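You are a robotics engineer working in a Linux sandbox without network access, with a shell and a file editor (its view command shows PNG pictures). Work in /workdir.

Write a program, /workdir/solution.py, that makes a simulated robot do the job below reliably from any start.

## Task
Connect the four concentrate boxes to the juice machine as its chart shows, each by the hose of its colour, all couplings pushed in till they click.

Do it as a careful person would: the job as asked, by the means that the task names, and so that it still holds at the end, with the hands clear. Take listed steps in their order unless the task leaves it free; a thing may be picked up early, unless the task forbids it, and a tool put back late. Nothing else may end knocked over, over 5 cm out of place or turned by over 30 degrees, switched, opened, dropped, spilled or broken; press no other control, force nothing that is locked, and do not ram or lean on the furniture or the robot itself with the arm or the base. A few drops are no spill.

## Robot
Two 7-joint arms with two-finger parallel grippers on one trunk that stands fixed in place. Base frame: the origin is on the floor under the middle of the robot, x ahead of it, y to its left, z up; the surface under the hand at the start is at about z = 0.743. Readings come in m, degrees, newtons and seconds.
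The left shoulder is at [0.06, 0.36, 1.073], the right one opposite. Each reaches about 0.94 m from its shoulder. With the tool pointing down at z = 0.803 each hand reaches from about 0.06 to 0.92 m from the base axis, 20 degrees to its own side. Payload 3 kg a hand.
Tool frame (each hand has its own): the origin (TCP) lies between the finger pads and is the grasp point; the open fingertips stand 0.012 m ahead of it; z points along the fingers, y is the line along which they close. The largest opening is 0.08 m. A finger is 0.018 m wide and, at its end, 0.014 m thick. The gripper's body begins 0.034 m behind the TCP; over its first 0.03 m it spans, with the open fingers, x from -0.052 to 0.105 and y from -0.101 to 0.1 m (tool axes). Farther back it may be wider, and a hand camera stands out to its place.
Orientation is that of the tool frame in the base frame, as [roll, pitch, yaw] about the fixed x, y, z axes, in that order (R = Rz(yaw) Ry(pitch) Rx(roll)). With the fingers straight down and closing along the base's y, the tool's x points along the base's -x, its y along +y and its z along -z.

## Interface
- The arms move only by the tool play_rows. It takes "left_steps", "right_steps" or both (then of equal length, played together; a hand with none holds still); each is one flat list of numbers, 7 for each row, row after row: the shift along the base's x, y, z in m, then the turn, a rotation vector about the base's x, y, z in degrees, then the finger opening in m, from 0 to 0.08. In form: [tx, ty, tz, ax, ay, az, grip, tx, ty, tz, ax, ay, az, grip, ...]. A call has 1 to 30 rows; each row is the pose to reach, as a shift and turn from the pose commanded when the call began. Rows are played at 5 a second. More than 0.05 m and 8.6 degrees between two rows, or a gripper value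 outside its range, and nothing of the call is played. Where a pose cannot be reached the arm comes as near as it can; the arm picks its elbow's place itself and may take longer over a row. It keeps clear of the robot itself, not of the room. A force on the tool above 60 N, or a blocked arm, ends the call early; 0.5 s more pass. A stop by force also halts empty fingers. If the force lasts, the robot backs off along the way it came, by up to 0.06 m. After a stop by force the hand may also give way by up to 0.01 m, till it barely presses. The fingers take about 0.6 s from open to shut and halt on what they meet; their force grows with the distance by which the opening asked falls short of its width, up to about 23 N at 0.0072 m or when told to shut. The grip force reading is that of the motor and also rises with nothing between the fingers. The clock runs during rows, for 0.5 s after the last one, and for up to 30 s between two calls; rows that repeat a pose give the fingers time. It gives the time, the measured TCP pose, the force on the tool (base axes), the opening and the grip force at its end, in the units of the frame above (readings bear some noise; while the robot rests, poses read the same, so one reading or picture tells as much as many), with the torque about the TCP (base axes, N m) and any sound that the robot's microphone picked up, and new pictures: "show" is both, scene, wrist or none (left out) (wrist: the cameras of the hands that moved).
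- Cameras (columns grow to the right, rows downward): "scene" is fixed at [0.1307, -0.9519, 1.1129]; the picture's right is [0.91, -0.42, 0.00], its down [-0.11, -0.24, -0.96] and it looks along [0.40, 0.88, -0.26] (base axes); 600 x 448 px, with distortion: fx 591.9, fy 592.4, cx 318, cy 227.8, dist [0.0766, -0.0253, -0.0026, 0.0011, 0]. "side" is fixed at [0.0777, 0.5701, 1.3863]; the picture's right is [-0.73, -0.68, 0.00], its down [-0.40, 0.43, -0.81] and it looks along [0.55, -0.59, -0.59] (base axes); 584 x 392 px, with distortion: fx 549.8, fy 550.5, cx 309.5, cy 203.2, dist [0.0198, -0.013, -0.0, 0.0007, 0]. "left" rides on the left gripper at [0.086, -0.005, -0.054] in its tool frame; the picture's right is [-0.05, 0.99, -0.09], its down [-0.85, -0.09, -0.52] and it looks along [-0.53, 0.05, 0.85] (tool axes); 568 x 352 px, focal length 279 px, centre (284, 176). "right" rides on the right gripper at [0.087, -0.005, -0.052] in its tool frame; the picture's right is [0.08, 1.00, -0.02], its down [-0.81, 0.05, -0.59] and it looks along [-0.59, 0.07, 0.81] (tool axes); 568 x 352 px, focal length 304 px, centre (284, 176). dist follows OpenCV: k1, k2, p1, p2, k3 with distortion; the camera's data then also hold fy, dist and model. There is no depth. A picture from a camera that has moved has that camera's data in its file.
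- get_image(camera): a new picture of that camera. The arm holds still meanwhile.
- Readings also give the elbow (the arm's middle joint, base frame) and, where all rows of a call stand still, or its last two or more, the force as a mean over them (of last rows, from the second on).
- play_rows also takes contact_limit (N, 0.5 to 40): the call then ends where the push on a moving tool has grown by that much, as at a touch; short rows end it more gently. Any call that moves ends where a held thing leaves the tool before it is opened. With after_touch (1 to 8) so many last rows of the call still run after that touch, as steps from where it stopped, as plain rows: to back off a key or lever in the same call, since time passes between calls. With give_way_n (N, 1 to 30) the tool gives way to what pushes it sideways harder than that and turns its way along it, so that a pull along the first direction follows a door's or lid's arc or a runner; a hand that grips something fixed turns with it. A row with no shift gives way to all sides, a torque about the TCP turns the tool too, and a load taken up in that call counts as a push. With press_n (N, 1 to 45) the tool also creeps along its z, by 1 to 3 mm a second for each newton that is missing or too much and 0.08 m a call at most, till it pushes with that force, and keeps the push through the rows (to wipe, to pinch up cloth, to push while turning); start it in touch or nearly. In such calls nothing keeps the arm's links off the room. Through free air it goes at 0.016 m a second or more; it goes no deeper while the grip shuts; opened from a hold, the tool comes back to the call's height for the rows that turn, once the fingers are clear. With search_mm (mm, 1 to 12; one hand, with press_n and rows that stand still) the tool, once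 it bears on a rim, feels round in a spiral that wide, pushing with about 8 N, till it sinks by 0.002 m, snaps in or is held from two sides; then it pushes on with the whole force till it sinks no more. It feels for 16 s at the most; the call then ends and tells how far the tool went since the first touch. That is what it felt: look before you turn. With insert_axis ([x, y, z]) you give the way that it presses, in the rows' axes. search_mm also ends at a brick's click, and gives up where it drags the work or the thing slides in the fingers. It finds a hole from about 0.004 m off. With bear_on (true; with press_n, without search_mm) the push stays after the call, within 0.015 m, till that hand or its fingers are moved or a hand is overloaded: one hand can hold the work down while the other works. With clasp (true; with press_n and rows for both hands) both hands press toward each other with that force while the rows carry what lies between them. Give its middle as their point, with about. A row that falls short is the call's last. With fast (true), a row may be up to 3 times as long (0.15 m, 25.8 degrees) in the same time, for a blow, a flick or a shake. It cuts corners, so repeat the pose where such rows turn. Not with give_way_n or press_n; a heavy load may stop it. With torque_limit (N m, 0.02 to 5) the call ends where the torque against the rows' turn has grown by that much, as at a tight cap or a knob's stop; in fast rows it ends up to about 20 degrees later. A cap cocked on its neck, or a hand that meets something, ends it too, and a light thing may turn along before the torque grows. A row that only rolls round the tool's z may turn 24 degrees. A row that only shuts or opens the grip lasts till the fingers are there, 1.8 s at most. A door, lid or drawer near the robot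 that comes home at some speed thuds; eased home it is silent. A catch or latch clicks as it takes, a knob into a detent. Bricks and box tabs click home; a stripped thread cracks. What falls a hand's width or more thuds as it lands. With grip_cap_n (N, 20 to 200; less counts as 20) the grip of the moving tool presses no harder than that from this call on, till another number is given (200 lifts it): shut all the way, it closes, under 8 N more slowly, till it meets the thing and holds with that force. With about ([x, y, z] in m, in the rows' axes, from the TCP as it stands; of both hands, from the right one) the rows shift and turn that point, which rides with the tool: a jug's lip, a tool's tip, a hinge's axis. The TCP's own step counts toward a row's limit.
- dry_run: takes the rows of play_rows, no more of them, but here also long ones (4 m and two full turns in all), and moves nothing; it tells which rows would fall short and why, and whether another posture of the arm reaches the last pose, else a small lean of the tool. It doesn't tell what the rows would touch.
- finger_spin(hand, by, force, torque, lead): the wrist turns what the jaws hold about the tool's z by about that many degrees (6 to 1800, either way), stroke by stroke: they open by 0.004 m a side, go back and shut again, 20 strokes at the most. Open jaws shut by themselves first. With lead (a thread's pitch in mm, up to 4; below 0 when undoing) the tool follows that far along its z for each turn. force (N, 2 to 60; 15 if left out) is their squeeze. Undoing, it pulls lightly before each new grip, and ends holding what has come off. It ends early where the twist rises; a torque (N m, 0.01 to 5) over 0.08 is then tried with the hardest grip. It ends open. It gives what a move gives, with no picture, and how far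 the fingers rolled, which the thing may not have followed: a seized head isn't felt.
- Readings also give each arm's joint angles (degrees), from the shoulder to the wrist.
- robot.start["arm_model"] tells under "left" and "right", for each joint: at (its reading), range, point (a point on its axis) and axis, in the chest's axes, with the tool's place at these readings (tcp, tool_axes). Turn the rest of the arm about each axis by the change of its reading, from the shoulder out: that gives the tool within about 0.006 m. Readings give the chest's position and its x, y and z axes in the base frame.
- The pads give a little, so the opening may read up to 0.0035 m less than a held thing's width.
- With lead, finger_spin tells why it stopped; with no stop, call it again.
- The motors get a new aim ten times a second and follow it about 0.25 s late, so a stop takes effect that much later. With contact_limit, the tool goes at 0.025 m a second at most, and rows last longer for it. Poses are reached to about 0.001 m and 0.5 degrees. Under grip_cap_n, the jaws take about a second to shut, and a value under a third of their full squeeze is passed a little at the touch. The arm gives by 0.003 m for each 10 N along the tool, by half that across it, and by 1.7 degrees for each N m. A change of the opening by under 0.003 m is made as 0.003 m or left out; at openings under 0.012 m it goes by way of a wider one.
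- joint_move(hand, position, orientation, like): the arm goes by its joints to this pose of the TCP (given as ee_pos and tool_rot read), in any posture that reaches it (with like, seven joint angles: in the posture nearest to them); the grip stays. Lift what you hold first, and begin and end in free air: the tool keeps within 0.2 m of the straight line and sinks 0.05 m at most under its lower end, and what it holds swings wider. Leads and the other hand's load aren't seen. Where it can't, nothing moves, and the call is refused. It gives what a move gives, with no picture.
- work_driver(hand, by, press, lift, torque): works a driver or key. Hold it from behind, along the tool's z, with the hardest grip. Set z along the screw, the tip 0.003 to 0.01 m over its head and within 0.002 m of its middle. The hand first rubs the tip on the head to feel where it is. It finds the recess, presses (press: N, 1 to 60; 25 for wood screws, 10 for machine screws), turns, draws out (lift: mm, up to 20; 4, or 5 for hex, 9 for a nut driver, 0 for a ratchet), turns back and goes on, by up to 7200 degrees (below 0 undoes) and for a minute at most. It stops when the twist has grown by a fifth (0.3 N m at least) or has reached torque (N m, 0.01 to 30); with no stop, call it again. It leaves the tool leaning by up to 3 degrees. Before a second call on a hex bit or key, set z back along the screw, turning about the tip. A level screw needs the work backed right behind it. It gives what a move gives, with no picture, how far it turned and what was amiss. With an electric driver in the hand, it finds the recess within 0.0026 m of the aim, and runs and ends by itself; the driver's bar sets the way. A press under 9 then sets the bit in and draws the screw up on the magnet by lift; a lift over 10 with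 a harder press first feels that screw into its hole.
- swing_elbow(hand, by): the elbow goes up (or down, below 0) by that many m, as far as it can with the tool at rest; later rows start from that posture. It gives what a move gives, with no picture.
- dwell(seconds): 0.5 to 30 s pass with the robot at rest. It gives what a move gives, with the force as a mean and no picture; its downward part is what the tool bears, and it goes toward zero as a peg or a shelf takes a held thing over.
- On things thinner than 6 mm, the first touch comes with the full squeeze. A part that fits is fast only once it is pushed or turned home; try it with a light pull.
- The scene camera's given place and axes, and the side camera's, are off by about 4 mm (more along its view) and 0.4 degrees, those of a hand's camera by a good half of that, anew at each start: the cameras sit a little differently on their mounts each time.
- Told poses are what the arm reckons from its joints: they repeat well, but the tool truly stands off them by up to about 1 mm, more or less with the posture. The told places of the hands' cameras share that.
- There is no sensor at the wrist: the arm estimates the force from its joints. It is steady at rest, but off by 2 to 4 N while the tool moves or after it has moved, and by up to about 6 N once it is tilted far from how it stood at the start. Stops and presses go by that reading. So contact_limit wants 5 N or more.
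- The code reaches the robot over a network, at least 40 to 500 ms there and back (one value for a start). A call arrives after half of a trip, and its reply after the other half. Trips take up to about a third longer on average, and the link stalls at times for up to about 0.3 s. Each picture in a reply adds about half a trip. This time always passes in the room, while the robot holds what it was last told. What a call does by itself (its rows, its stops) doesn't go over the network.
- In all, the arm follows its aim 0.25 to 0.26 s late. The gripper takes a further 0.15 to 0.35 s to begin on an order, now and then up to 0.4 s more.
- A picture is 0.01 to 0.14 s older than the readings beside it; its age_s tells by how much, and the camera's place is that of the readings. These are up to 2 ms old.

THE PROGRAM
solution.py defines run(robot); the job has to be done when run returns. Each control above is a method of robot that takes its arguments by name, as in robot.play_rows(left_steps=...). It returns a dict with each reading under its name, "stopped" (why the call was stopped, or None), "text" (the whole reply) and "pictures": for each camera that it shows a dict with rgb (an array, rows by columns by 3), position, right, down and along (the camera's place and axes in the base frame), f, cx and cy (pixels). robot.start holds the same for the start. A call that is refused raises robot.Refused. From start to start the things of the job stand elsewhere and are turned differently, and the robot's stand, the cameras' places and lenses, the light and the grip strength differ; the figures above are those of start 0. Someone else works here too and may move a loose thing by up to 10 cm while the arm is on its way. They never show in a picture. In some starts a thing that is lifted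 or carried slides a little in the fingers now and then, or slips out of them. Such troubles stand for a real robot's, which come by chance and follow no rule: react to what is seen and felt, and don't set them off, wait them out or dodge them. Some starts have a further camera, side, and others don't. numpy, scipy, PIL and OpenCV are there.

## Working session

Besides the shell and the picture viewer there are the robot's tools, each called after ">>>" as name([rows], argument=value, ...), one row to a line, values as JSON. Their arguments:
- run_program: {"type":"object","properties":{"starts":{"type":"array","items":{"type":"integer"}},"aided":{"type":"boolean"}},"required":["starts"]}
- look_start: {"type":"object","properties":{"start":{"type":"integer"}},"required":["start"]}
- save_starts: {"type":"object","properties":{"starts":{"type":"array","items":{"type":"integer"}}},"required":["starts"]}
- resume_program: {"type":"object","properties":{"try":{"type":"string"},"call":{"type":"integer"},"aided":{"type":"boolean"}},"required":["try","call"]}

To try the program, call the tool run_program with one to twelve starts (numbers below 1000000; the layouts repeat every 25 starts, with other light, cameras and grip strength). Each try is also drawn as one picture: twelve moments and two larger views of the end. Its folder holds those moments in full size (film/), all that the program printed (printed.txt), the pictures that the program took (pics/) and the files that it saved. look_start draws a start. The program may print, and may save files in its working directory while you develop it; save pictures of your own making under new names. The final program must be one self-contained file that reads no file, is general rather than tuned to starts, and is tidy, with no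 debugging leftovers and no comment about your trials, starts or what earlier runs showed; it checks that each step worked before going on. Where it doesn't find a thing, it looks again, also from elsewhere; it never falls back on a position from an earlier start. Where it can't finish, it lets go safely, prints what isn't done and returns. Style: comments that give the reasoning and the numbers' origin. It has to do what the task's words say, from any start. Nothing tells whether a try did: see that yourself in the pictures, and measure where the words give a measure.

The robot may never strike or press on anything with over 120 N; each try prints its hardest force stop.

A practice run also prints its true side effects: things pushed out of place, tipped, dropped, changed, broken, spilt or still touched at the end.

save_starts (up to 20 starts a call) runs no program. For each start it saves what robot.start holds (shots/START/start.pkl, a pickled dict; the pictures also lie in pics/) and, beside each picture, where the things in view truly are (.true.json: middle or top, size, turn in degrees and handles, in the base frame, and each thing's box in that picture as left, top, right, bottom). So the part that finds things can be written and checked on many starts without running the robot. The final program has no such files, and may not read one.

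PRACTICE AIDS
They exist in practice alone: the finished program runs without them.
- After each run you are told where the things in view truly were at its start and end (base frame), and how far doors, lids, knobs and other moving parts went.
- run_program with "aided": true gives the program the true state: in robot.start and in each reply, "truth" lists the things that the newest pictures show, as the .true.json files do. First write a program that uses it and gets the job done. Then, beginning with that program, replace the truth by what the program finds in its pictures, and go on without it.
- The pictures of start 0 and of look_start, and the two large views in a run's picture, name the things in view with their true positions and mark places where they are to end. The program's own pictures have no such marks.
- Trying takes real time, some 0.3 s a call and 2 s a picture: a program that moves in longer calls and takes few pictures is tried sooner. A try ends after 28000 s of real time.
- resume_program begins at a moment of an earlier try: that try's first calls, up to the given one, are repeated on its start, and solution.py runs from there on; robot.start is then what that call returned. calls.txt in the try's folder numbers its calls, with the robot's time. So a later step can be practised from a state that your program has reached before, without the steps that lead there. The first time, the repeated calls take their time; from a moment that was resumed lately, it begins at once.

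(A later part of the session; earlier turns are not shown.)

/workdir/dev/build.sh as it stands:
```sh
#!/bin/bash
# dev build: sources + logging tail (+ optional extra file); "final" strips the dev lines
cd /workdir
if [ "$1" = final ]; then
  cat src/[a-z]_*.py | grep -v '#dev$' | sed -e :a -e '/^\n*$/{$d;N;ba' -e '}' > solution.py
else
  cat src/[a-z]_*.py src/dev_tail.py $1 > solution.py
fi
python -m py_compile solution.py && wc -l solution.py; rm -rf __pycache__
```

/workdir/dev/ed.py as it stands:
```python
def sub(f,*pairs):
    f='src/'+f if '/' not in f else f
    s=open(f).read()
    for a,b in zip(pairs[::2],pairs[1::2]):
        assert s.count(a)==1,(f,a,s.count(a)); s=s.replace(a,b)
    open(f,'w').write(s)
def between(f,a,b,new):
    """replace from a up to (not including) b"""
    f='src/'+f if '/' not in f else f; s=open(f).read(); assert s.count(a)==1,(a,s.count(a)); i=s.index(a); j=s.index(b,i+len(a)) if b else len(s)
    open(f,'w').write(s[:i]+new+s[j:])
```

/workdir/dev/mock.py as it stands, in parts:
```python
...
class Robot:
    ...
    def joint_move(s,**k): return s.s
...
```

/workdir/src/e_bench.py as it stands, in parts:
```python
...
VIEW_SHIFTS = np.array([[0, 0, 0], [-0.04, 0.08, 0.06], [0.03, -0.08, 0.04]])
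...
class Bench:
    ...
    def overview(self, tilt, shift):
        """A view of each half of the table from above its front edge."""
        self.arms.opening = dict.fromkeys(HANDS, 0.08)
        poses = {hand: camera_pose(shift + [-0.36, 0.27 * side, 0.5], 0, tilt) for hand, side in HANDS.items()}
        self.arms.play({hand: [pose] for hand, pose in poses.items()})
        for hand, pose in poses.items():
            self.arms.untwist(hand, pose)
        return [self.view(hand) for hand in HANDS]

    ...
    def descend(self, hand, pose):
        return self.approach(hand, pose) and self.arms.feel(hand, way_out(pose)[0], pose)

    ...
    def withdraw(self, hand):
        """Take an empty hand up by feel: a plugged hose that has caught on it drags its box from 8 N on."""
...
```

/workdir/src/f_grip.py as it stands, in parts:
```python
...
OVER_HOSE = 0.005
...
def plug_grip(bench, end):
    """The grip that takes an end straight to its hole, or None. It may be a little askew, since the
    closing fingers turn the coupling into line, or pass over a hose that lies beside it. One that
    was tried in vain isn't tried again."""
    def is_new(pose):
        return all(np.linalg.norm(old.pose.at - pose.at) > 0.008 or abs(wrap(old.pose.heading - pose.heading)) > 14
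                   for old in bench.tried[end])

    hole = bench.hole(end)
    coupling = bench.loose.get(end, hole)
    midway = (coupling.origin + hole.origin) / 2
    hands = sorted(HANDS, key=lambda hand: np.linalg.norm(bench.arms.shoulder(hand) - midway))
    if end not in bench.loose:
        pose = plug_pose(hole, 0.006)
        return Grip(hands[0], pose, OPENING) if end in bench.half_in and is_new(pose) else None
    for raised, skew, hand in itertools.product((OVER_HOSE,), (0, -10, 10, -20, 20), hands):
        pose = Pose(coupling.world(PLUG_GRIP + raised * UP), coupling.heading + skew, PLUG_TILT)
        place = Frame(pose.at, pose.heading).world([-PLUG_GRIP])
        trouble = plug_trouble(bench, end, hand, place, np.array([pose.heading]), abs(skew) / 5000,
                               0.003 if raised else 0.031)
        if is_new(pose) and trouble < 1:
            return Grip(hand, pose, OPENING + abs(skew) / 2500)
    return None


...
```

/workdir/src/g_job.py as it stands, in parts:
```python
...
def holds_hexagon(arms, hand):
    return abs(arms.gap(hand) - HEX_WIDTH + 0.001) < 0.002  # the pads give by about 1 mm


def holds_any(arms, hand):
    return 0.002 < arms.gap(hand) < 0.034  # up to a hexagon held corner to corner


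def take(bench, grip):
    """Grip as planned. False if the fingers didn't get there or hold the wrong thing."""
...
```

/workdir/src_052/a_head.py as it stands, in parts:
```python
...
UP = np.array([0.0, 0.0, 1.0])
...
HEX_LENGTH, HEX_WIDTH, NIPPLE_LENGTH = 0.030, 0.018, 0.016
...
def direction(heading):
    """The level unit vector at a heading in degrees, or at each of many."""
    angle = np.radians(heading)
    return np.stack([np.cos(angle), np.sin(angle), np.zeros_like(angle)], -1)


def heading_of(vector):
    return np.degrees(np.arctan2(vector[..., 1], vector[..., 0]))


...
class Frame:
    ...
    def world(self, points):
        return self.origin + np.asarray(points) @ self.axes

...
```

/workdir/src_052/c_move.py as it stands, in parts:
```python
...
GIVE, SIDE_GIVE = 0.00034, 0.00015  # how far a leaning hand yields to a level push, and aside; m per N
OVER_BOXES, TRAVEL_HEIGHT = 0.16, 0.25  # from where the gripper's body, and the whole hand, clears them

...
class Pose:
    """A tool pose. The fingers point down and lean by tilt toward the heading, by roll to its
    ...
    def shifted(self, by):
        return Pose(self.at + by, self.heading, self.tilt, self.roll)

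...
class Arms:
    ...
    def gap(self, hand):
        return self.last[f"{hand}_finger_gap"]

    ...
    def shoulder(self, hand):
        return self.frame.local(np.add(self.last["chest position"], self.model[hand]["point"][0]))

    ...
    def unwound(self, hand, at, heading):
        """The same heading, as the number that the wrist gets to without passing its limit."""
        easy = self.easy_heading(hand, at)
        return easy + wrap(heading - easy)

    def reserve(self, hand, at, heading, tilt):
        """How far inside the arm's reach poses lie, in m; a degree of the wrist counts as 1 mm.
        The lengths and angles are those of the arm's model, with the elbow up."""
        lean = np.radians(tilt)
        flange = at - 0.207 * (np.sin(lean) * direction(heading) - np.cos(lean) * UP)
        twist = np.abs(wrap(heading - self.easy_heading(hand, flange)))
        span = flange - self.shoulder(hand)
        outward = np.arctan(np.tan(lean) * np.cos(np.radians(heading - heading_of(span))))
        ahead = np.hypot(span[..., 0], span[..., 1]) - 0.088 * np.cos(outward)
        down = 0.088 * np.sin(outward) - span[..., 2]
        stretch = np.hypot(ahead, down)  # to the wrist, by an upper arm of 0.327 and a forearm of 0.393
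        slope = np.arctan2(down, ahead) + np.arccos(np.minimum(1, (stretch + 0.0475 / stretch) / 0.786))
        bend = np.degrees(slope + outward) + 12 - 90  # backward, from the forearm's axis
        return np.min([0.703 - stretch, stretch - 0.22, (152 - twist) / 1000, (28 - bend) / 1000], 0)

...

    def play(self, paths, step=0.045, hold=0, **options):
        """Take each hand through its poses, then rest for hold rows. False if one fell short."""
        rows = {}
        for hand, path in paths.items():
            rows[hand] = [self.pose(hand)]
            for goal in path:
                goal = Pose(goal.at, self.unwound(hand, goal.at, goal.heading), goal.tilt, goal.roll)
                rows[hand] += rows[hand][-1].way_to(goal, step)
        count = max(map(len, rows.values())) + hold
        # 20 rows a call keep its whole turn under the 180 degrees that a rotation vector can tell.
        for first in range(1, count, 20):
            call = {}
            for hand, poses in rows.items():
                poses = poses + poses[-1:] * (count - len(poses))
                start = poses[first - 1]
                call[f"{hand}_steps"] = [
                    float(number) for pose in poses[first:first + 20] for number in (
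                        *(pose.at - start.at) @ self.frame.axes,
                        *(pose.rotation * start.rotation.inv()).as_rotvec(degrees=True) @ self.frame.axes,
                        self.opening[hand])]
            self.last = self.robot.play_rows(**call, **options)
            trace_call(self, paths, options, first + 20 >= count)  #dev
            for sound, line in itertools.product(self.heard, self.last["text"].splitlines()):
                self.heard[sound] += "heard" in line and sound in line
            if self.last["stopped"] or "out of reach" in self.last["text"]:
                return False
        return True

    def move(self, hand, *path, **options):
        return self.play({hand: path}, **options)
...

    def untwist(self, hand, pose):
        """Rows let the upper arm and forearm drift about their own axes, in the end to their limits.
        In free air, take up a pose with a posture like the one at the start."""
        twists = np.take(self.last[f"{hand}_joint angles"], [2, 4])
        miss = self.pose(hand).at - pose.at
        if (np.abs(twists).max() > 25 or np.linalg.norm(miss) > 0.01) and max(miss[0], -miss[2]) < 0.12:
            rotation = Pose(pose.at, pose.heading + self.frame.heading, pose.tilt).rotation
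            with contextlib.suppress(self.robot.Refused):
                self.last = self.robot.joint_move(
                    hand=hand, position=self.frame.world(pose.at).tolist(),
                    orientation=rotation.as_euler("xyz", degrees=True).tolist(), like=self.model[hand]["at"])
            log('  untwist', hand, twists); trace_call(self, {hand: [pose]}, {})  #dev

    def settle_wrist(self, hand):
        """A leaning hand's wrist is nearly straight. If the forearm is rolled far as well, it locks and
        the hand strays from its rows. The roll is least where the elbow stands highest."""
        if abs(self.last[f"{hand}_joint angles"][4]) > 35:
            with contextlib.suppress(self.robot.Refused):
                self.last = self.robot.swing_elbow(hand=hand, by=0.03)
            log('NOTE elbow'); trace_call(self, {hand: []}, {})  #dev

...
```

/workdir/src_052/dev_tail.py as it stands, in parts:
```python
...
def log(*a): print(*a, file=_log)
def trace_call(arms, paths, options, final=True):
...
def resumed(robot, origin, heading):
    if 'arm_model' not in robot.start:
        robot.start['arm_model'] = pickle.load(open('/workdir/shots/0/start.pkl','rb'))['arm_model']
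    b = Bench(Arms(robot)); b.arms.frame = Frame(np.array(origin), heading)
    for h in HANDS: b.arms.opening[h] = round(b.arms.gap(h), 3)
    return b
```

```bash
cd /workdir && cat > /tmp/e.py <<'EOF'
import sys; sys.path.insert(0,'dev')
from ed import *
sub('c_move.py',
'''                goal = Pose(goal.at, self.unwound(hand, goal.at, goal.heading), goal.tilt, goal.roll)
''',
'''                at = goal.at if goal.tilt else self.within_reach(hand, goal.at)
                goal = Pose(at, self.unwound(hand, at, goal.heading), goal.tilt, goal.roll)
''',
'''    def play(self, paths,''',
'''    def within_reach(self, hand, at):
        """A place for an upright hand to pass through, drawn toward the shoulder if it is too far."""
        span = at + HAND_LENGTH * UP - self.shoulder(hand)
        excess = np.hypot(span[0], span[1]) - WRIST_OFFSET - np.sqrt(LONGEST_STRETCH ** 2 - span[2] ** 2)
        return at - max(excess, 0) * direction(heading_of(span))

    def play(self, paths,''',
'flange = at - 0.207 *', 'flange = at - HAND_LENGTH *',
'- 0.088 * np.cos(outward)', '- WRIST_OFFSET * np.cos(outward)',
'down = 0.088 * np.sin(outward)', 'down = WRIST_OFFSET * np.sin(outward)',
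'np.min([0.703 - stretch,', 'np.min([LONGEST_STRETCH - stretch,',
'''OVER_BOXES, TRAVEL_HEIGHT =''',
'''HAND_LENGTH, WRIST_OFFSET = 0.207, 0.088  # from the TCP up the tool's axis, and from there to the wrist
LONGEST_STRETCH = 0.703  # from shoulder to wrist; at 0.72 the elbow is straight
OVER_BOXES, TRAVEL_HEIGHT =''',
'''            if self.last["stopped"] or "out of reach" in self.last["text"]:
                return False
''',
'''            if self.last["stopped"] or "out of reach" in self.last["text"]:
                for hand in paths:
                    self.bend_elbow(hand)
                return False
''')
between('c_move.py','    def untwist(self','    def settle_wrist','''    def change_posture(self, hand, pose, like):
        """Go to a pose by the joints, if the arm can."""
        rotation = Pose(pose.at, pose.heading + self.frame.heading, pose.tilt).rotation
        with contextlib.suppress(self.robot.Refused):
            self.last = self.robot.joint_move(
                hand=hand, position=self.frame.world(pose.at).tolist(),
                orientation=rotation.as_euler("xyz", degrees=True).tolist(), like=[float(angle) for angle in like])
        trace_call(self, {hand: [pose]}, {})  #dev

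    def untwist(self, hand, pose):
        """Rows let the upper arm and forearm drift about their own axes, in the end to their limits.
        In free air, take up a pose with a posture like the one at the start."""
        twists = np.take(self.last[f"{hand}_joint angles"], [2, 4])
        miss = self.pose(hand).at - pose.at
        if (np.abs(twists).max() > 25 or np.linalg.norm(miss) > 0.01) and max(miss[0], -miss[2]) < 0.12:
            log('  untwist', hand, twists)  #dev
            self.change_posture(hand, pose, self.model[hand]["at"])

    def bend_elbow(self, hand):
        """At the end of its reach an elbow can snap past straight, where it reads 27 degrees. No rows
        bring it back; a move by the joints to the mirrored posture, a little nearer, does."""
        joints, pose = self.last[f"{hand}_joint angles"], self.pose(hand)
        if joints[3] < 27:
            log('NOTE bend', joints)  #dev
            nearer = 0.02 * direction(heading_of(self.shoulder(hand) - pose.at))
            self.change_posture(hand, pose.shifted(nearer), np.add(joints, [0, -25, 0, 50, 0, -25, 0]))

''')
sub('e_bench.py',
'''        self.arms.play({hand: [pose] for hand, pose in poses.items()})
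        for hand, pose in poses.items():''',
'''        for _ in range(2):  # an arm that was stuck has been freed by the first try
            if self.arms.play({hand: [pose] for hand, pose in poses.items()}) or self.arms.last["stopped"]:
                break
        for hand, pose in poses.items():''')
sub('f_grip.py','itertools.product((OVER_HOSE,), (0, -10','itertools.product((0, OVER_HOSE), (0, -10')
sub('g_job.py','''    return abs(arms.gap(hand) - HEX_WIDTH + 0.001) < 0.002  # the pads give by about 1 mm
''','''    """By its flats or its edges; the pads give by about 1 mm."""
    return HEX_WIDTH - 0.003 < arms.gap(hand) < HEX_WIDTH / np.cos(np.pi / 6)
''',
'''    return 0.002 < arms.gap(hand) < 0.034  # up to a hexagon held corner to corner''',
'''    return 0.002 < arms.gap(hand) < 0.034  # up to a hexagon held askew''')
EOF
python /tmp/e.py; cat dev/frame.py; cat > dev/x.py <<'EOF'
def run(robot):
    b = resumed(robot, ORIGIN, HEADING)
    a = b.arms
    print(a.last['right_joint angles'])
    b.overview(-7, VIEW_SHIFTS[0])
    print(a.last['right_joint angles'], a.pose('right'))
    # again, to see that the way out now stays within reach
    p = Pose(np.array([-.0902, .2076, .12]), 1, 30)
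    print(b.descend('right', p), a.last['right_joint angles'])
    b.withdraw('right')
    print(a.last['right_joint angles'], a.pose('right'))
EOF
python dev/frame.py 060_start810; tail -2 dev/x.py; dev/build.sh dev/x.py
```

```text
# python dev/frame.py RUNDIR : appends that try's frame to dev/x.py
import re,sys
L=open(f'/workdir/runs/{sys.argv[1]}/log.txt').read(); m=re.search(r'machine Frame\(origin=array\(\[(.*?)\]\), heading=np.float64\((.*?)\)',L); z=re.search(r'table True \S+ (\S+)',L)
o=[float(x) for x in m[1].split(',')]; o[2]=float(z[1]) if z else o[2]; open('/workdir/dev/x.py','a').write(f'ORIGIN,HEADING={o},{m[2]}\n')
    print(a.last['right_joint angles'], a.pose('right'))
ORIGIN,HEADING=[0.6941, 0.0484, 0.735],3.5
1731 solution.py
```

>>> resume_program(try="060_start810", call=286, aided=true)

```text
start 810: the program ran to its end; ended at 1165 s after 8 calls; force stops 0; side effects: none; picture: runs/061_start810/film.png
truly, at the start (base frame, m): orange hose middle [0.612, 0.093, 0.74]; orange coupling middle [0.632, 0.378, 0.744], turned 130.0 degrees; orange coupling middle [0.619, -0.193, 0.744], turned 142.0 degrees; green hose middle [0.46, -0.04, 0.741]; green coupling middle [0.422, 0.243, 0.744], turned -179.0 degrees; green coupling middle [0.512, -0.317, 0.744], turned -168.0 degrees; purple hose middle [0.558, 0.09, 0.74]; purple coupling middle [0.528, 0.365, 0.744], turned -176.0 degrees; purple coupling middle [0.534, -0.193, 0.744], turned 173.0 degrees; yellow hose middle [0.452, 0.055, 0.742]; yellow coupling middle [0.468, 0.34, 0.744], turned 96.0 degrees; yellow coupling middle [0.461, -0.229, 0.745], turned -86.0 degrees; apple concentrate box middle [0.724, 0.262, 0.83], turned -88.0 degrees; pineapple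 concentrate box middle [0.705, -0.342, 0.83], turned -72.0 degrees; orange concentrate box middle [0.738, 0.445, 0.83], turned -98.0 degrees; grape concentrate box middle [0.765, -0.178, 0.83], turned -71.0 degrees
truly, at the end (base frame, m): orange hose middle [0.538, 0.227, 0.76]; orange coupling middle [0.657, 0.385, 0.785], turned 94.0 degrees; orange coupling middle [0.677, 0.077, 0.785], turned 93.0 degrees; green hose middle [0.5, 0.051, 0.753]; green coupling middle [0.644, 0.257, 0.785], turned 3.0 degrees; green coupling middle [0.474, -0.227, 0.744], turned -175.0 degrees; purple hose middle [0.54, -0.024, 0.757]; purple coupling middle [0.674, 0.135, 0.784], turned 19.0 degrees; purple coupling middle [0.668, -0.163, 0.785], turned -128.0 degrees; yellow hose middle [0.483, 0.149, 0.747]; yellow coupling middle [0.462, 0.425, 0.744], turned -86.0 degrees; yellow coupling middle [0.454, -0.129, 0.745], turned -95.0 degrees; apple concentrate box middle [0.736, 0.264, 0.83], turned -86.0 degrees; orange concentrate box middle [0.749, 0.391, 0.83], turned -86.0 degrees
[50.3, 62.0, 0.7, 25.0, -0.9, 92.7, 46.3]
[36.5, -27.2, -15.0, 129.1, -4.7, 83.9, 20.4] (-0.281 -0.265 0.4359 h0 t-6)
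True [64.3, 56.2, -18.3, 73.8, -14.9, 33.1, 63.4]
[51.3, 46.6, -1.6, 52.3, 1.2, 80.7, 45.4] (-0.134 0.192 0.3103 h1 t0)
```

```bash
cd /workdir && dev/build.sh && cp -r src src_062
```

```text
1719 solution.py
```

>>> run_program(starts=[2000,2001,2002,2003,2004,2005,2006,2007,2008,2009,2010,2011])

```text
start 2000: the program ran to its end; ended at 1237 s after 374 calls; force stops 1, the hardest at 60 N; side effects: none; picture: runs/062_start2000/film.png
truly, at the start (base frame, m): orange hose middle [0.599, -0.037, 0.75]; orange coupling middle [0.554, 0.245, 0.752], turned -4.0 degrees; orange coupling middle [0.663, -0.316, 0.752], turned 161.0 degrees; green hose middle [0.581, -0.024, 0.75]; green coupling middle [0.525, 0.256, 0.752], turned 176.0 degrees; green coupling middle [0.678, -0.29, 0.753], turned -64.0 degrees; purple hose middle [0.573, -0.129, 0.747]; purple coupling middle [0.568, 0.156, 0.752], turned 154.0 degrees; purple coupling middle [0.594, -0.411, 0.752], turned -175.0 degrees; yellow hose middle [0.501, -0.233, 0.747]; yellow coupling middle [0.529, 0.05, 0.752], turned 156.0 degrees; yellow coupling middle [0.533, -0.509, 0.752], turned -168.0 degrees; apple concentrate box middle [0.732, 0.131, 0.838], turned -83.0 degrees; orange concentrate box middle [0.746, 0.329, 0.838], turned -46.0 degrees; grape concentrate box middle [0.778, -0.325, 0.838], turned -93.0 degrees; pineapple concentrate box middle [0.806, -0.492, 0.838], turned -111.0 degrees
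truly, at the end (base frame, m): orange hose middle [0.598, 0.157, 0.779]; orange coupling middle [0.673, 0.383, 0.793], turned 95.0 degrees; orange coupling middle [0.711, -0.056, 0.792], turned 93.0 degrees; green hose middle [0.57, -0.044, 0.764]; green coupling middle [0.674, 0.133, 0.793], turned 11.0 degrees; green coupling middle [0.72, -0.172, 0.793], turned -139.0 degrees; purple hose middle [0.582, -0.124, 0.768]; purple coupling middle [0.706, 0.002, 0.793], turned -78.0 degrees; purple coupling middle [0.723, -0.287, 0.793], turned 149.0 degrees; yellow hose middle [0.625, -0.326, 0.77]; yellow coupling middle [0.715, -0.114, 0.792], turned 10.0 degrees; yellow coupling middle [0.748, -0.516, 0.793], turned -137.0 degrees

start 2001: the program ran to its end; ended at 1269 s after 348 calls; force stops 1, the hardest at 60 N; side effects: none; picture: runs/062_start2001/film.png
truly, at the start (base frame, m): orange hose middle [0.635, -0.129, 0.739]; orange coupling middle [0.621, 0.157, 0.744], turned 165.0 degrees; orange coupling middle [0.627, -0.416, 0.744], turned 102.0 degrees; green hose middle [0.485, -0.18, 0.742]; green coupling middle [0.451, 0.102, 0.744], turned 177.0 degrees; green coupling middle [0.455, -0.462, 0.744], turned -19.0 degrees; purple hose middle [0.641, -0.126, 0.742]; purple coupling middle [0.547, 0.13, 0.744], turned 13.0 degrees; purple coupling middle [0.588, -0.386, 0.744], turned -127.0 degrees; yellow hose middle [0.524, -0.067, 0.739]; yellow coupling middle [0.52, 0.215, 0.744], turned 153.0 degrees; yellow coupling middle [0.456, -0.342, 0.744], turned 136.0 degrees; grape concentrate box middle [0.751, -0.346, 0.83], turned -96.0 degrees; pineapple concentrate box middle [0.72, -0.512, 0.83], turned -57.0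 degrees; apple concentrate box middle [0.773, 0.094, 0.83], turned -80.0 degrees; orange concentrate box middle [0.785, 0.311, 0.83], turned -55.0 degrees
truly, at the end (base frame, m): orange hose middle [0.602, 0.081, 0.757]; orange coupling middle [0.744, 0.24, 0.784], turned 5.0 degrees; orange coupling middle [0.712, -0.085, 0.784], turned -129.0 degrees; green hose middle [0.581, -0.048, 0.761]; green coupling middle [0.727, 0.102, 0.784], turned -16.0 degrees; green coupling middle [0.702, -0.2, 0.784], turned -146.0 degrees; purple hose middle [0.567, -0.165, 0.758]; purple coupling middle [0.718, -0.027, 0.784], turned 146.0 degrees; purple coupling middle [0.668, -0.344, 0.784], turned -93.0 degrees; yellow hose middle [0.562, -0.291, 0.759]; yellow coupling middle [0.707, -0.142, 0.784], turned -9.0 degrees; yellow coupling middle [0.679, -0.452, 0.784], turned -166.0 degrees

start 2002: the program ran to its end; ended at 881 s after 261 calls; force stops 0; side effects: none; picture: runs/062_start2002/film.png
truly, at the start (base frame, m): orange hose middle [0.592, -0.115, 0.74]; orange coupling middle [0.658, 0.158, 0.744], turned -19.0 degrees; orange coupling middle [0.586, -0.401, 0.744], turned 76.0 degrees; green hose middle [0.44, -0.268, 0.74]; green coupling middle [0.46, 0.016, 0.744], turned 100.0 degrees; green coupling middle [0.421, -0.551, 0.744], turned 162.0 degrees; purple hose middle [0.544, -0.287, 0.742]; purple coupling middle [0.58, -0.009, 0.745], turned -86.0 degrees; purple coupling middle [0.506, -0.565, 0.744], turned 180.0 degrees; yellow hose middle [0.492, -0.168, 0.74]; yellow coupling middle [0.509, 0.117, 0.744], turned 142.0 degrees; yellow coupling middle [0.474, -0.454, 0.744], turned 167.0 degrees; grape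 concentrate box middle [0.721, -0.494, 0.83], turned -102.0 degrees; apple concentrate box middle [0.758, 0.029, 0.83], turned -79.0 degrees
truly, at the end (base frame, m): orange hose middle [0.637, 0.034, 0.761]; orange coupling middle [0.748, 0.245, 0.785], turned -5.0 degrees; orange coupling middle [0.695, -0.197, 0.785], turned 179.0 degrees; green hose middle [0.586, -0.119, 0.759]; green coupling middle [0.724, 0.053, 0.785], turned -50.0 degrees; green coupling middle [0.681, -0.312, 0.785], turned 164.0 degrees; purple hose middle [0.561, -0.304, 0.756]; purple coupling middle [0.702, -0.14, 0.785], turned -18.0 degrees; purple coupling middle [0.662, -0.486, 0.785], turned -143.0 degrees; yellow hose middle [0.554, -0.438, 0.761]; yellow coupling middle [0.687, -0.255, 0.785], turned 3.0 degrees; yellow coupling middle [0.644, -0.641, 0.785], turned 158.0 degrees

start 2003: the program ran to its end; ended at 890 s after 264 calls; force stops 0; side effects: none; picture: runs/062_start2003/film.png
truly, at the start (base frame, m): orange hose middle [0.613, -0.063, 0.745]; orange coupling middle [0.576, 0.216, 0.75], turned -167.0 degrees; orange coupling middle [0.616, -0.347, 0.75], turned 136.0 degrees; green hose middle [0.498, -0.211, 0.745]; green coupling middle [0.388, 0.042, 0.75], turned 64.0 degrees; green coupling middle [0.468, -0.474, 0.75], turned -37.0 degrees; purple hose middle [0.548, -0.213, 0.745]; purple coupling middle [0.495, 0.067, 0.75], turned 136.0 degrees; purple coupling middle [0.573, -0.498, 0.75], turned 149.0 degrees; yellow hose middle [0.643, -0.01, 0.745]; yellow coupling middle [0.584, 0.262, 0.75], turned -156.0 degrees; yellow coupling middle [0.66, -0.292, 0.75], turned -179.0 degrees; apple concentrate box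 middle [0.747, 0.147, 0.836], turned -86.0 degrees; orange concentrate box middle [0.777, 0.296, 0.836], turned -91.0 degrees; grape concentrate box middle [0.778, -0.308, 0.836], turned -85.0 degrees
truly, at the end (base frame, m): orange hose middle [0.58, 0.108, 0.763]; orange coupling middle [0.688, 0.297, 0.79], turned -23.0 degrees; orange coupling middle [0.706, -0.065, 0.79], turned -166.0 degrees; green hose middle [0.577, -0.034, 0.762]; green coupling middle [0.697, 0.139, 0.79], turned -16.0 degrees; green coupling middle [0.711, -0.181, 0.791], turned -114.0 degrees; purple hose middle [0.569, -0.172, 0.766]; purple coupling middle [0.703, -0.007, 0.791], turned -122.0 degrees; purple coupling middle [0.695, -0.315, 0.79], turned -169.0 degrees; yellow hose middle [0.612, -0.333, 0.762]; yellow coupling middle [0.708, -0.124, 0.791], turned 92.0 degrees; yellow coupling middle [0.725, -0.524, 0.79], turned -114.0 degrees

start 2004: the program ran to its end; ended at 1186 s after 320 calls; force stops 1, the hardest at 60 N; side effects: none; picture: runs/062_start2004/film.png
truly, at the start (base frame, m): orange hose middle [0.544, 0.114, 0.746]; orange coupling middle [0.493, 0.393, 0.75], turned -164.0 degrees; orange coupling middle [0.56, -0.171, 0.75], turned 158.0 degrees; green hose middle [0.382, 0.027, 0.746]; green coupling middle [0.4, 0.306, 0.75], turned -151.0 degrees; green coupling middle [0.451, -0.228, 0.75], turned -137.0 degrees; purple hose middle [0.506, 0.016, 0.746]; purple coupling middle [0.479, 0.297, 0.75], turned 178.0 degrees; purple coupling middle [0.562, -0.257, 0.75], turned -154.0 degrees; yellow hose middle [0.587, 0.056, 0.746]; yellow coupling middle [0.549, 0.338, 0.75], turned -162.0 degrees; yellow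 coupling middle [0.669, -0.21, 0.75], turned -140.0 degrees; apple concentrate box middle [0.705, 0.347, 0.836], turned -72.0 degrees; orange concentrate box middle [0.641, 0.52, 0.836], turned -71.0 degrees; grape concentrate box middle [0.727, -0.109, 0.836], turned -104.0 degrees; pineapple concentrate box middle [0.749, -0.284, 0.836], turned -118.0 degrees
truly, at the end (base frame, m): orange hose middle [0.518, 0.309, 0.764]; orange coupling middle [0.609, 0.515, 0.791], turned 13.0 degrees; orange coupling middle [0.652, 0.14, 0.791], turned -123.0 degrees; green hose middle [0.52, 0.167, 0.765]; green coupling middle [0.628, 0.349, 0.791], turned -39.0 degrees; green coupling middle [0.664, 0.024, 0.791], turned -170.0 degrees; purple hose middle [0.539, 0.013, 0.763]; purple coupling middle [0.645, 0.197, 0.791], turned -64.0 degrees; purple coupling middle [0.682, -0.134, 0.791], turned -119.0 degrees; yellow hose middle [0.581, -0.137, 0.764]; yellow coupling middle [0.657, 0.081, 0.791], turned 96.0 degrees; yellow coupling middle [0.704, -0.33, 0.791], turned 97.0 degrees

start 2005: the program ran to its end; ended at 919 s after 256 calls; force stops 1, the hardest at 60 N; side effects: none; picture: runs/062_start2005/film.png
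truly, at the start (base frame, m): orange hose middle [0.644, -0.001, 0.75]; orange coupling middle [0.643, 0.285, 0.755], turned 29.0 degrees; orange coupling middle [0.683, -0.281, 0.755], turned 173.0 degrees; green hose middle [0.455, -0.086, 0.75]; green coupling middle [0.504, 0.193, 0.755], turned 139.0 degrees; green coupling middle [0.478, -0.359, 0.755], turned -165.0 degrees; purple hose middle [0.558, -0.213, 0.75]; purple coupling middle [0.549, 0.073, 0.755], turned 55.0 degrees; purple coupling middle [0.569, -0.499, 0.755], turned 152.0 degrees; yellow hose middle [0.596, -0.113, 0.75]; yellow coupling middle [0.569, 0.172, 0.755], turned 6.0 degrees; yellow coupling middle [0.628, -0.397, 0.755], turned -179.0 degrees; grape concentrate box middle [0.78, -0.359, 0.841], turned -90.0 degrees; pineapple concentrate box middle [0.741, -0.541, 0.841], turned -41.0 degrees; apple concentrate box middle [0.752, 0.106, 0.841], turned -97.0 degrees; orange concentrate box middle [0.791, 0.267, 0.841], turned -66.0 degrees
truly, at the end (base frame, m): orange hose middle [0.625, 0.102, 0.767]; orange coupling middle [0.745, 0.286, 0.795], turned 1.0 degrees; orange coupling middle [0.733, -0.087, 0.795], turned -168.0 degrees; green hose middle [0.596, -0.048, 0.768]; green coupling middle [0.718, 0.114, 0.795], turned 33.0 degrees; green coupling middle [0.73, -0.204, 0.795], turned -151.0 degrees; purple hose middle [0.606, -0.2, 0.769]; purple coupling middle [0.735, -0.03, 0.795], turned -23.0 degrees; purple coupling middle [0.727, -0.366, 0.796], turned 151.0 degrees; yellow hose middle [0.625, -0.349, 0.767]; yellow coupling middle [0.732, -0.146, 0.795], turned 14.0 degrees; yellow coupling middle [0.721, -0.556, 0.795], turned 134.0 degrees

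start 2006: the program ran to its end; ended at 1524 s after 423 calls; force stops 2, the hardest at 101 N; side effects: none; picture: runs/062_start2006/film.png
truly, at the start (base frame, m): orange hose middle [0.613, -0.057, 0.749]; orange coupling middle [0.613, 0.229, 0.753], turned 172.0 degrees; orange coupling middle [0.613, -0.343, 0.753], turned 146.0 degrees; green hose middle [0.484, -0.098, 0.751]; green coupling middle [0.418, 0.168, 0.753], turned -9.0 degrees; green coupling middle [0.482, -0.381, 0.753], turned 153.0 degrees; purple hose middle [0.637, -0.143, 0.751]; purple coupling middle [0.68, 0.121, 0.753], turned -163.0 degrees; purple coupling middle [0.589, -0.406, 0.753], turned 104.0 degrees; yellow hose middle [0.498, 0.002, 0.75]; yellow coupling middle [0.501, 0.272, 0.753], turned -120.0 degrees; yellow coupling middle [0.533, -0.258, 0.754], turned -62.0 degrees; grape concentrate box middle [0.746, -0.248, 0.839], turned -99.0 degrees; pineapple concentrate box middle [0.783, -0.461, 0.839], turned -122.0 degrees; apple concentrate box middle [0.746, 0.27, 0.839], turned -64.0 degrees
truly, at the end (base frame, m): orange hose middle [0.602, 0.219, 0.766]; orange coupling middle [0.709, 0.418, 0.794], turned 12.0 degrees; orange coupling middle [0.712, 0.026, 0.794], turned 144.0 degrees; green hose middle [0.603, 0.107, 0.773]; green coupling middle [0.711, 0.302, 0.794], turned 89.0 degrees; green coupling middle [0.711, -0.09, 0.795], turned -4.0 degrees; purple hose middle [0.586, -0.092, 0.767]; purple coupling middle [0.711, 0.084, 0.794], turned -21.0 degrees; purple coupling middle [0.71, -0.258, 0.794], turned -120.0 degrees; yellow hose middle [0.6, -0.233, 0.772]; yellow coupling middle [0.711, -0.032, 0.794], turned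 -79.0 degrees; yellow coupling middle [0.711, -0.427, 0.794], turned -149.0 degrees

start 2007: the program ran to its end; ended at 1459 s after 435 calls; force stops 3, the hardest at 64 N; side effects: ju grape box tipped; ju grape box on the floor; ju grape box was pushed out of place; picture: runs/062_start2007/film.png
truly, at the start (base frame, m): orange hose middle [0.607, 0.101, 0.749]; orange coupling middle [0.514, 0.356, 0.75], turned -135.0 degrees; orange coupling middle [0.677, -0.167, 0.75], turned -61.0 degrees; green hose middle [0.442, 0.011, 0.745]; green coupling middle [0.396, 0.293, 0.75], turned 91.0 degrees; green coupling middle [0.488, -0.271, 0.75], turned 173.0 degrees; purple hose middle [0.632, -0.028, 0.745]; purple coupling middle [0.565, 0.25, 0.75], turned 111.0 degrees; purple coupling middle [0.698, -0.306, 0.75], turned -129.0 degrees; yellow hose middle [0.551, -0.084, 0.745]; yellow coupling middle [0.478, 0.178, 0.75], turned -151.0 degrees; yellow coupling middle [0.524, -0.363, 0.75], turned 163.0 degrees; apple concentrate box middle [0.713, 0.198, 0.835], turned -75.0 degrees; grape concentrate box middle [0.83, -0.254, 0.835], turned -90.0 degrees; pineapple concentrate box middle [0.795, -0.415, 0.835], turned -77.0 degrees; orange concentrate box middle [0.751, 0.382, 0.835], turned -91.0 degrees
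truly, at the end (base frame, m): orange hose middle [0.592, 0.154, 0.781]; orange coupling middle [0.678, 0.366, 0.79], turned 79.0 degrees; orange coupling middle [0.717, -0.007, 0.79], turned -174.0 degrees; green hose middle [0.618, -0.002, 0.776]; green coupling middle [0.694, 0.202, 0.79], turned 69.0 degrees; green coupling middle [0.73, -0.123, 0.79], turned -158.0 degrees; purple hose middle [0.475, -0.041, 0.723]; purple coupling middle [0.71, 0.05, 0.791], turned 111.0 degrees; purple coupling middle [0.358, -0.082, 0.519], turned -120.0 degrees; yellow hose middle [0.622, -0.26, 0.764]; yellow coupling middle [0.723, -0.065, 0.79], turned 37.0 degrees; yellow coupling middle [0.761, -0.418, 0.79], turned -147.0 degrees
Stopped: the four boxes can't be made out.
Not done: the purple hose isn't connected to the box.

start 2008: the program ran to its end; ended at 2376 s after 663 calls; force stops 2, the hardest at 86 N; side effects: none; picture: runs/062_start2008/film.png
truly, at the start (base frame, m): orange hose middle [0.58, 0.082, 0.746]; orange coupling middle [0.543, 0.365, 0.749], turned 12.0 degrees; orange coupling middle [0.661, -0.191, 0.749], turned -174.0 degrees; green hose middle [0.42, -0.08, 0.745]; green coupling middle [0.482, 0.191, 0.749], turned -118.0 degrees; green coupling middle [0.469, -0.35, 0.749], turned -165.0 degrees; purple hose middle [0.585, -0.039, 0.746]; purple coupling middle [0.521, 0.234, 0.749], turned 48.0 degrees; purple coupling middle [0.669, -0.306, 0.749], turned -156.0 degrees; yellow hose middle [0.454, -0.016, 0.744]; yellow coupling middle [0.444, 0.268, 0.749], turned 172.0 degrees; yellow coupling middle [0.522, -0.286, 0.749], turned -162.0 degrees; grape concentrate box middle [0.76, -0.205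, 0.835], turned -81.0 degrees; apple concentrate box middle [0.767, 0.237, 0.835], turned -85.0 degrees; pineapple concentrate box middle [0.737, -0.433, 0.835], turned -165.0 degrees; orange concentrate box middle [0.726, 0.445, 0.835], turned -144.0 degrees
truly, at the end (base frame, m): orange hose middle [0.575, 0.149, 0.759]; orange coupling middle [0.691, 0.322, 0.79], turned 44.0 degrees; orange coupling middle [0.712, 0.051, 0.789], turned 161.0 degrees; green hose middle [0.557, 0.055, 0.764]; green coupling middle [0.67, 0.209, 0.789], turned 65.0 degrees; green coupling middle [0.717, -0.065, 0.79], turned 130.0 degrees; purple hose middle [0.613, -0.021, 0.763]; purple coupling middle [0.71, 0.109, 0.79], turned 93.0 degrees; purple coupling middle [0.725, -0.208, 0.789], turned -133.0 degrees; yellow hose middle [0.62, -0.203, 0.766]; yellow coupling middle [0.715, -0.007, 0.789], turned 51.0 degrees; yellow coupling middle [0.732, -0.412, 0.79], turned 137.0 degrees

start 2009: the program ran to its end; ended at 809 s after 230 calls; force stops 0; side effects: none; picture: runs/062_start2009/film.png
truly, at the start (base frame, m): orange hose middle [0.559, -0.065, 0.752]; orange coupling middle [0.576, 0.22, 0.755], turned 171.0 degrees; orange coupling middle [0.521, -0.347, 0.755], turned -95.0 degrees; green hose middle [0.417, -0.023, 0.75]; green coupling middle [0.44, 0.247, 0.755], turned -161.0 degrees; green coupling middle [0.392, -0.29, 0.755], turned -171.0 degrees; purple hose middle [0.539, -0.198, 0.752]; purple coupling middle [0.54, 0.088, 0.755], turned 40.0 degrees; purple coupling middle [0.537, -0.483, 0.755], turned -174.0 degrees; yellow hose middle [0.412, -0.109, 0.752]; yellow coupling middle [0.486, 0.155, 0.755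], turned -124.0 degrees; yellow coupling middle [0.462, -0.379, 0.755], turned -160.0 degrees; apple concentrate box middle [0.735, 0.123, 0.841], turned -80.0 degrees; orange concentrate box middle [0.76, 0.313, 0.841], turned -100.0 degrees; grape concentrate box middle [0.7, -0.326, 0.841], turned -109.0 degrees; pineapple concentrate box middle [0.702, -0.508, 0.841], turned -92.0 degrees
truly, at the end (base frame, m): orange hose middle [0.607, 0.103, 0.768]; orange coupling middle [0.719, 0.317, 0.795], turned -60.0 degrees; orange coupling middle [0.689, -0.068, 0.795], turned 105.0 degrees; green hose middle [0.561, -0.027, 0.768]; green coupling middle [0.703, 0.126, 0.795], turned 37.0 degrees; green coupling middle [0.68, -0.183, 0.795], turned -157.0 degrees; purple hose middle [0.592, -0.109, 0.772]; purple coupling middle [0.694, -0.009, 0.796], turned 82.0 degrees; purple coupling middle [0.668, -0.326, 0.795], turned 126.0 degrees; yellow hose middle [0.555, -0.309, 0.768]; yellow coupling middle [0.684, -0.125, 0.796], turned -128.0 degrees; yellow coupling middle [0.652, -0.5, 0.796], turned -162.0 degrees

start 2010: the program ran to its end; ended at 1714 s after 453 calls; force stops 1, the hardest at 60 N; side effects: none; picture: runs/062_start2010/film.png
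truly, at the start (base frame, m): orange hose middle [0.612, 0.098, 0.74]; orange coupling middle [0.629, 0.383, 0.744], turned 128.0 degrees; orange coupling middle [0.619, -0.189, 0.744], turned 139.0 degrees; green hose middle [0.459, -0.04, 0.741]; green coupling middle [0.423, 0.242, 0.744], turned 177.0 degrees; green coupling middle [0.513, -0.318, 0.744], turned -170.0 degrees; purple hose middle [0.558, 0.09, 0.74]; purple coupling middle [0.527, 0.364, 0.744], turned -173.0 degrees; purple coupling middle [0.534, -0.193, 0.744], turned 176.0 degrees; yellow hose middle [0.452, 0.054, 0.742]; yellow coupling middle [0.468, 0.339, 0.744], turned 113.0 degrees; yellow coupling middle [0.456, -0.229, 0.745], turned -71.0 degrees; apple concentrate box middle [0.724, 0.262, 0.83], turned -88.0 degrees; pineapple concentrate box middle [0.705, -0.342, 0.83], turned -72.0 degrees; grape concentrate box middle [0.765, -0.178, 0.83], turned -71.0 degrees; orange concentrate box middle [0.738, 0.445, 0.83], turned -98.0 degrees
truly, at the end (base frame, m): orange hose middle [0.538, 0.217, 0.757]; orange coupling middle [0.655, 0.383, 0.785], turned 91.0 degrees; orange coupling middle [0.678, 0.077, 0.785], turned -138.0 degrees; green hose middle [0.546, 0.032, 0.762]; green coupling middle [0.638, 0.231, 0.785], turned -80.0 degrees; green coupling middle [0.685, -0.039, 0.785], turned -151.0 degrees; purple hose middle [0.539, -0.012, 0.761]; purple coupling middle [0.674, 0.135, 0.785], turned 94.0 degrees; purple coupling middle [0.668, -0.162, 0.785], turned 93.0 degrees; yellow hose middle [0.568, -0.165, 0.764]; yellow coupling middle [0.682, 0.019, 0.785], turned -86.0 degrees; yellow coupling middle [0.703, -0.329, 0.785], turned -87.0 degrees

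start 2011: the program ran to its end; ended at 933 s after 261 calls; force stops 0; side effects: none; picture: runs/062_start2011/film.png
truly, at the start (base frame, m): orange hose middle [0.652, 0.01, 0.75]; orange coupling middle [0.615, 0.29, 0.755], turned -163.0 degrees; orange coupling middle [0.702, -0.265, 0.755], turned -165.0 degrees; green hose middle [0.467, -0.146, 0.749]; green coupling middle [0.542, 0.12, 0.755], turned -30.0 degrees; green coupling middle [0.53, -0.401, 0.755], turned -140.0 degrees; purple hose middle [0.601, -0.112, 0.75]; purple coupling middle [0.614, 0.17, 0.755], turned -10.0 degrees; purple coupling middle [0.621, -0.397, 0.755], turned 13.0 degrees; yellow hose middle [0.564, 0.033, 0.75]; yellow coupling middle [0.518, 0.313, 0.755], turned -175.0 degrees; yellow coupling middle [0.602, -0.249, 0.755], turned -167.0 degrees; pineapple concentrate box middle [0.825, -0.446, 0.841], turned -81.0 degrees; apple concentrate box middle [0.804, 0.18, 0.841], turned -72.0 degrees; grape concentrate box middle [0.848, -0.239, 0.841], turned -90.0 degrees; orange concentrate box middle [0.787, 0.34, 0.841], turned -95.0 degrees
truly, at the end (base frame, m): orange hose middle [0.648, 0.169, 0.772]; orange coupling middle [0.769, 0.352, 0.795], turned -87.0 degrees; orange coupling middle [0.775, 0.006, 0.796], turned -89.0 degrees; green hose middle [0.636, 0.043, 0.771]; green coupling middle [0.753, 0.208, 0.796], turned 50.0 degrees; green coupling middle [0.775, -0.11, 0.796], turned 4.0 degrees; purple hose middle [0.632, -0.104, 0.765]; purple coupling middle [0.773, 0.064, 0.795], turned -52.0 degrees; purple coupling middle [0.738, -0.266, 0.795], turned -152.0 degrees; yellow hose middle [0.668, -0.258, 0.779];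 yellow coupling middle [0.776, -0.052, 0.796], turned -172.0 degrees; yellow coupling middle [0.781, -0.45, 0.795], turned 132.0 degrees
```

```bash
cd /workdir; dev/sum.sh 062
```

```text
== runs/062_start2000 real 06:13:27 real 06:41:19  untwist 3 reach 1
Po Py Pg Pp | c54 gb Lfree | c73 gb R elbow reach84! - - - - + | c99 gm Rrake | c114 gm Rfree TAKE! | c130 gm Rfree | c149 gm R - - - + | c170 pb R - - - - - OVER188! + | c196 pm Lfree | c215 pm R raised4 - + | c235 ob Rfree | c252 ob L - - - - - + | c277 om L raised4 NONE! | c299 om R - - - + | c322 yb R - - - - + | c346 ym R raised6 - - - +
== runs/062_start2001 real 06:12:46 real 06:39:44  untwist 5 reach 0
Po Py Po Pp Pg | c64 ob Lfree | c81 ob L - - + | c104 om Rrake | c119 om L OVER125! raised11 - - - regrip NONE! | c162 om L raised5 - - - + | c184 pb R - - - + | c207 pm R - - + | c229 gb R - - - - + | c254 gm Rfree | c273 gm L - - + | c295 yb R elbow - - - + | c320 ym R - - +
== runs/062_start2002 real 06:14:04 real 06:30:57  untwist 4 reach 2
Po Py Pg Pp Pg | c64 ob L - - - + | c88 om L raised5 - - - + | c110 pb R - - - + | c134 pm R raised4 - - - + | c156 yb R elbow reach167! - - - - + | c182 ym R raised5 - - - + | c205 gb R - - - - - + | c231 gm R elbow reach240! - - - +
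== runs/062_start2003 real 06:14:07 real 06:31:15  untwist 4 reach 1
Pg Pp Py | c42 yb Rrake | c57 gb R + | c79 gm L + | c98 yb R raised5 elbow reach109! + | c120 ym R raised6 + | c140 ob Rrake | c155 ob Lfree | c173 ob L - - + | c196 om L raised5 - - + | c218 pb R + | c239 pm R raised5 +
== runs/062_start2004 real 06:14:07 real 06:36:30  untwist 6 reach 1
Po Py Pg Pp OVER32! | c57 yb Lfree | c74 yb R - - - + | c98 ym L raised5 - - - - - + | c122 ob Lfree | c139 ob L elbow reach150! - + | c162 om Lfree | c179 om L - - - + | c202 pb Lfree | c219 pb R - - - + | c244 pm L raised5 - - + | c266 gb L elbow - - - - + | c292 gm L - - - +
== runs/062_start2005 real 06:13:31 real 06:31:12  untwist 3 reach 0
Po Py Pg Py Pp | c67 ob L - - - + | c91 om R - - + | c112 yb R - - + | c135 ym R raised5 - - - + | c158 pb R - - - OVER174! + | c182 pm R raised4 - - - + | c203 gb R - - - + | c227 gm R - - - +
== runs/062_start2006 real 06:13:31 real 06:46:45  untwist 11 reach 0
Po Pp Po Py Pg Py | c83 pb R - - - - + | c108 pm Lrake | c123 pm R raised4 - + | c144 ob L - + | c166 om L raised5 - - + | c188 gb Lfree | c205 yb R - - - OVER221! + | c229 ym R raised6 - - + | c252 gb Rfree TAKE! | c269 gb Lfree | c286 gb Rfree | c304 gb Rfree | c324 gb L raised5 - - - - - - - - OVER345! - regrip - + | c368 gm R raised5 - - - - NONE! | c398 gm R raised5 +
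== runs/062_start2007 real 06:14:10 real 06:48:41  untwist 6 reach 1
Pg Py OVER12! OVER14! Po | c44 pb Rrake | c60 ob Lfree | c77 ob L - - - - - - + | c103 om R raised5 - - + | c124 gb R - - + | c148 gm L - - - - + | c171 pb R - - - + | c195 pm R raised4 slip205! slip206! - - - - - - + | c221 pb Rfree | c239 pb Rfree | c259 pb Lfree | c277 pb Lfree | c295 pb Rfree | c313 pb Lfree | c331 pb Rfree | c349 yb R elbow reach360! - - - OVER366! + | c374 ym R raised4 - - - + | c397 pb Rfree | c415 pb Lfree TAKE!
== runs/062_start2008 real 06:12:48 real 07:01:50  untwist 8 reach 0
Po Py Pg Py Pp hooked Pp hooked Pp Pp hooked | c103 pb Lfree | c120 ob Lfree | c137 ob L - - - - + | c161 om R - + | c181 pb Rfree | c198 pb R - - + unseen {purple/box} | c226 pm L raised6 - - - - - - - - regrip NONE! | c266 pm Lfree | c284 pm Rfree | c302 pm Lfree | c319 pm R elbow - - + hooked | c347 yb R - - + | c370 ym R - - + | c392 gb Lrake hooked hooked hooked hooked OVER414! OVER414! unseen {orange/box, purple/machine, yellow/box} Py | c436 gb L raised4 - - - - OVER453! - regrip + | c474 gm Lfree | c493 gm Lfree | c510 gm L NONE! | c533 gm L NONE! | c556 gm L NONE! | c579 gm L NONE! Po | c612 gm L NONE! | c635 gm L - - - +
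== runs/062_start2009 real 06:13:27 real 06:29:36  untwist 4 reach 1
Pg Pp Po Py | c50 pb R - + | c72 pm R - + | c93 ob L - + | c115 om L raised5 - - + | c137 yb R elbow reach148! + | c159 ym R raised4 - + | c180 gb R - - - + | c204 gm L - +
== runs/062_start2010 real 06:12:49 real 06:52:23  untwist 6 reach 1
Po Pp Po Pp Pg Py Pg | c74 ob Rfree TAKE! | c92 ob Lfree | c110 ob Rfree | c129 ob L - - - + | c153 om L - - + | c174 pb R - - + | c196 pm L TAKE! | c213 pm L raised5 - - - - + | c236 gb R raised5 - - - - - reach254! - regrip - - - - NONE! slip274! Pg half {green/box} | c295 gb L - - - - - - - - regrip - - - + | c335 gm L - + | c355 yb Lfree | c373 yb R - OVER387! + | c395 ym Lrake unseen {green/box} Pg | c426 ym R - - +
== runs/062_start2011 real 06:12:49 real 06:30:57  untwist 2 reach 0
Pg Py Po Pg | c54 ob Lfree | c71 ob L + | c92 om R + | c110 pb R + | c131 pm R raised5 - + | c151 yb Rfree | c169 yb R - - - + | c193 ym R - + | c213 gb L + | c234 gm R - +
```

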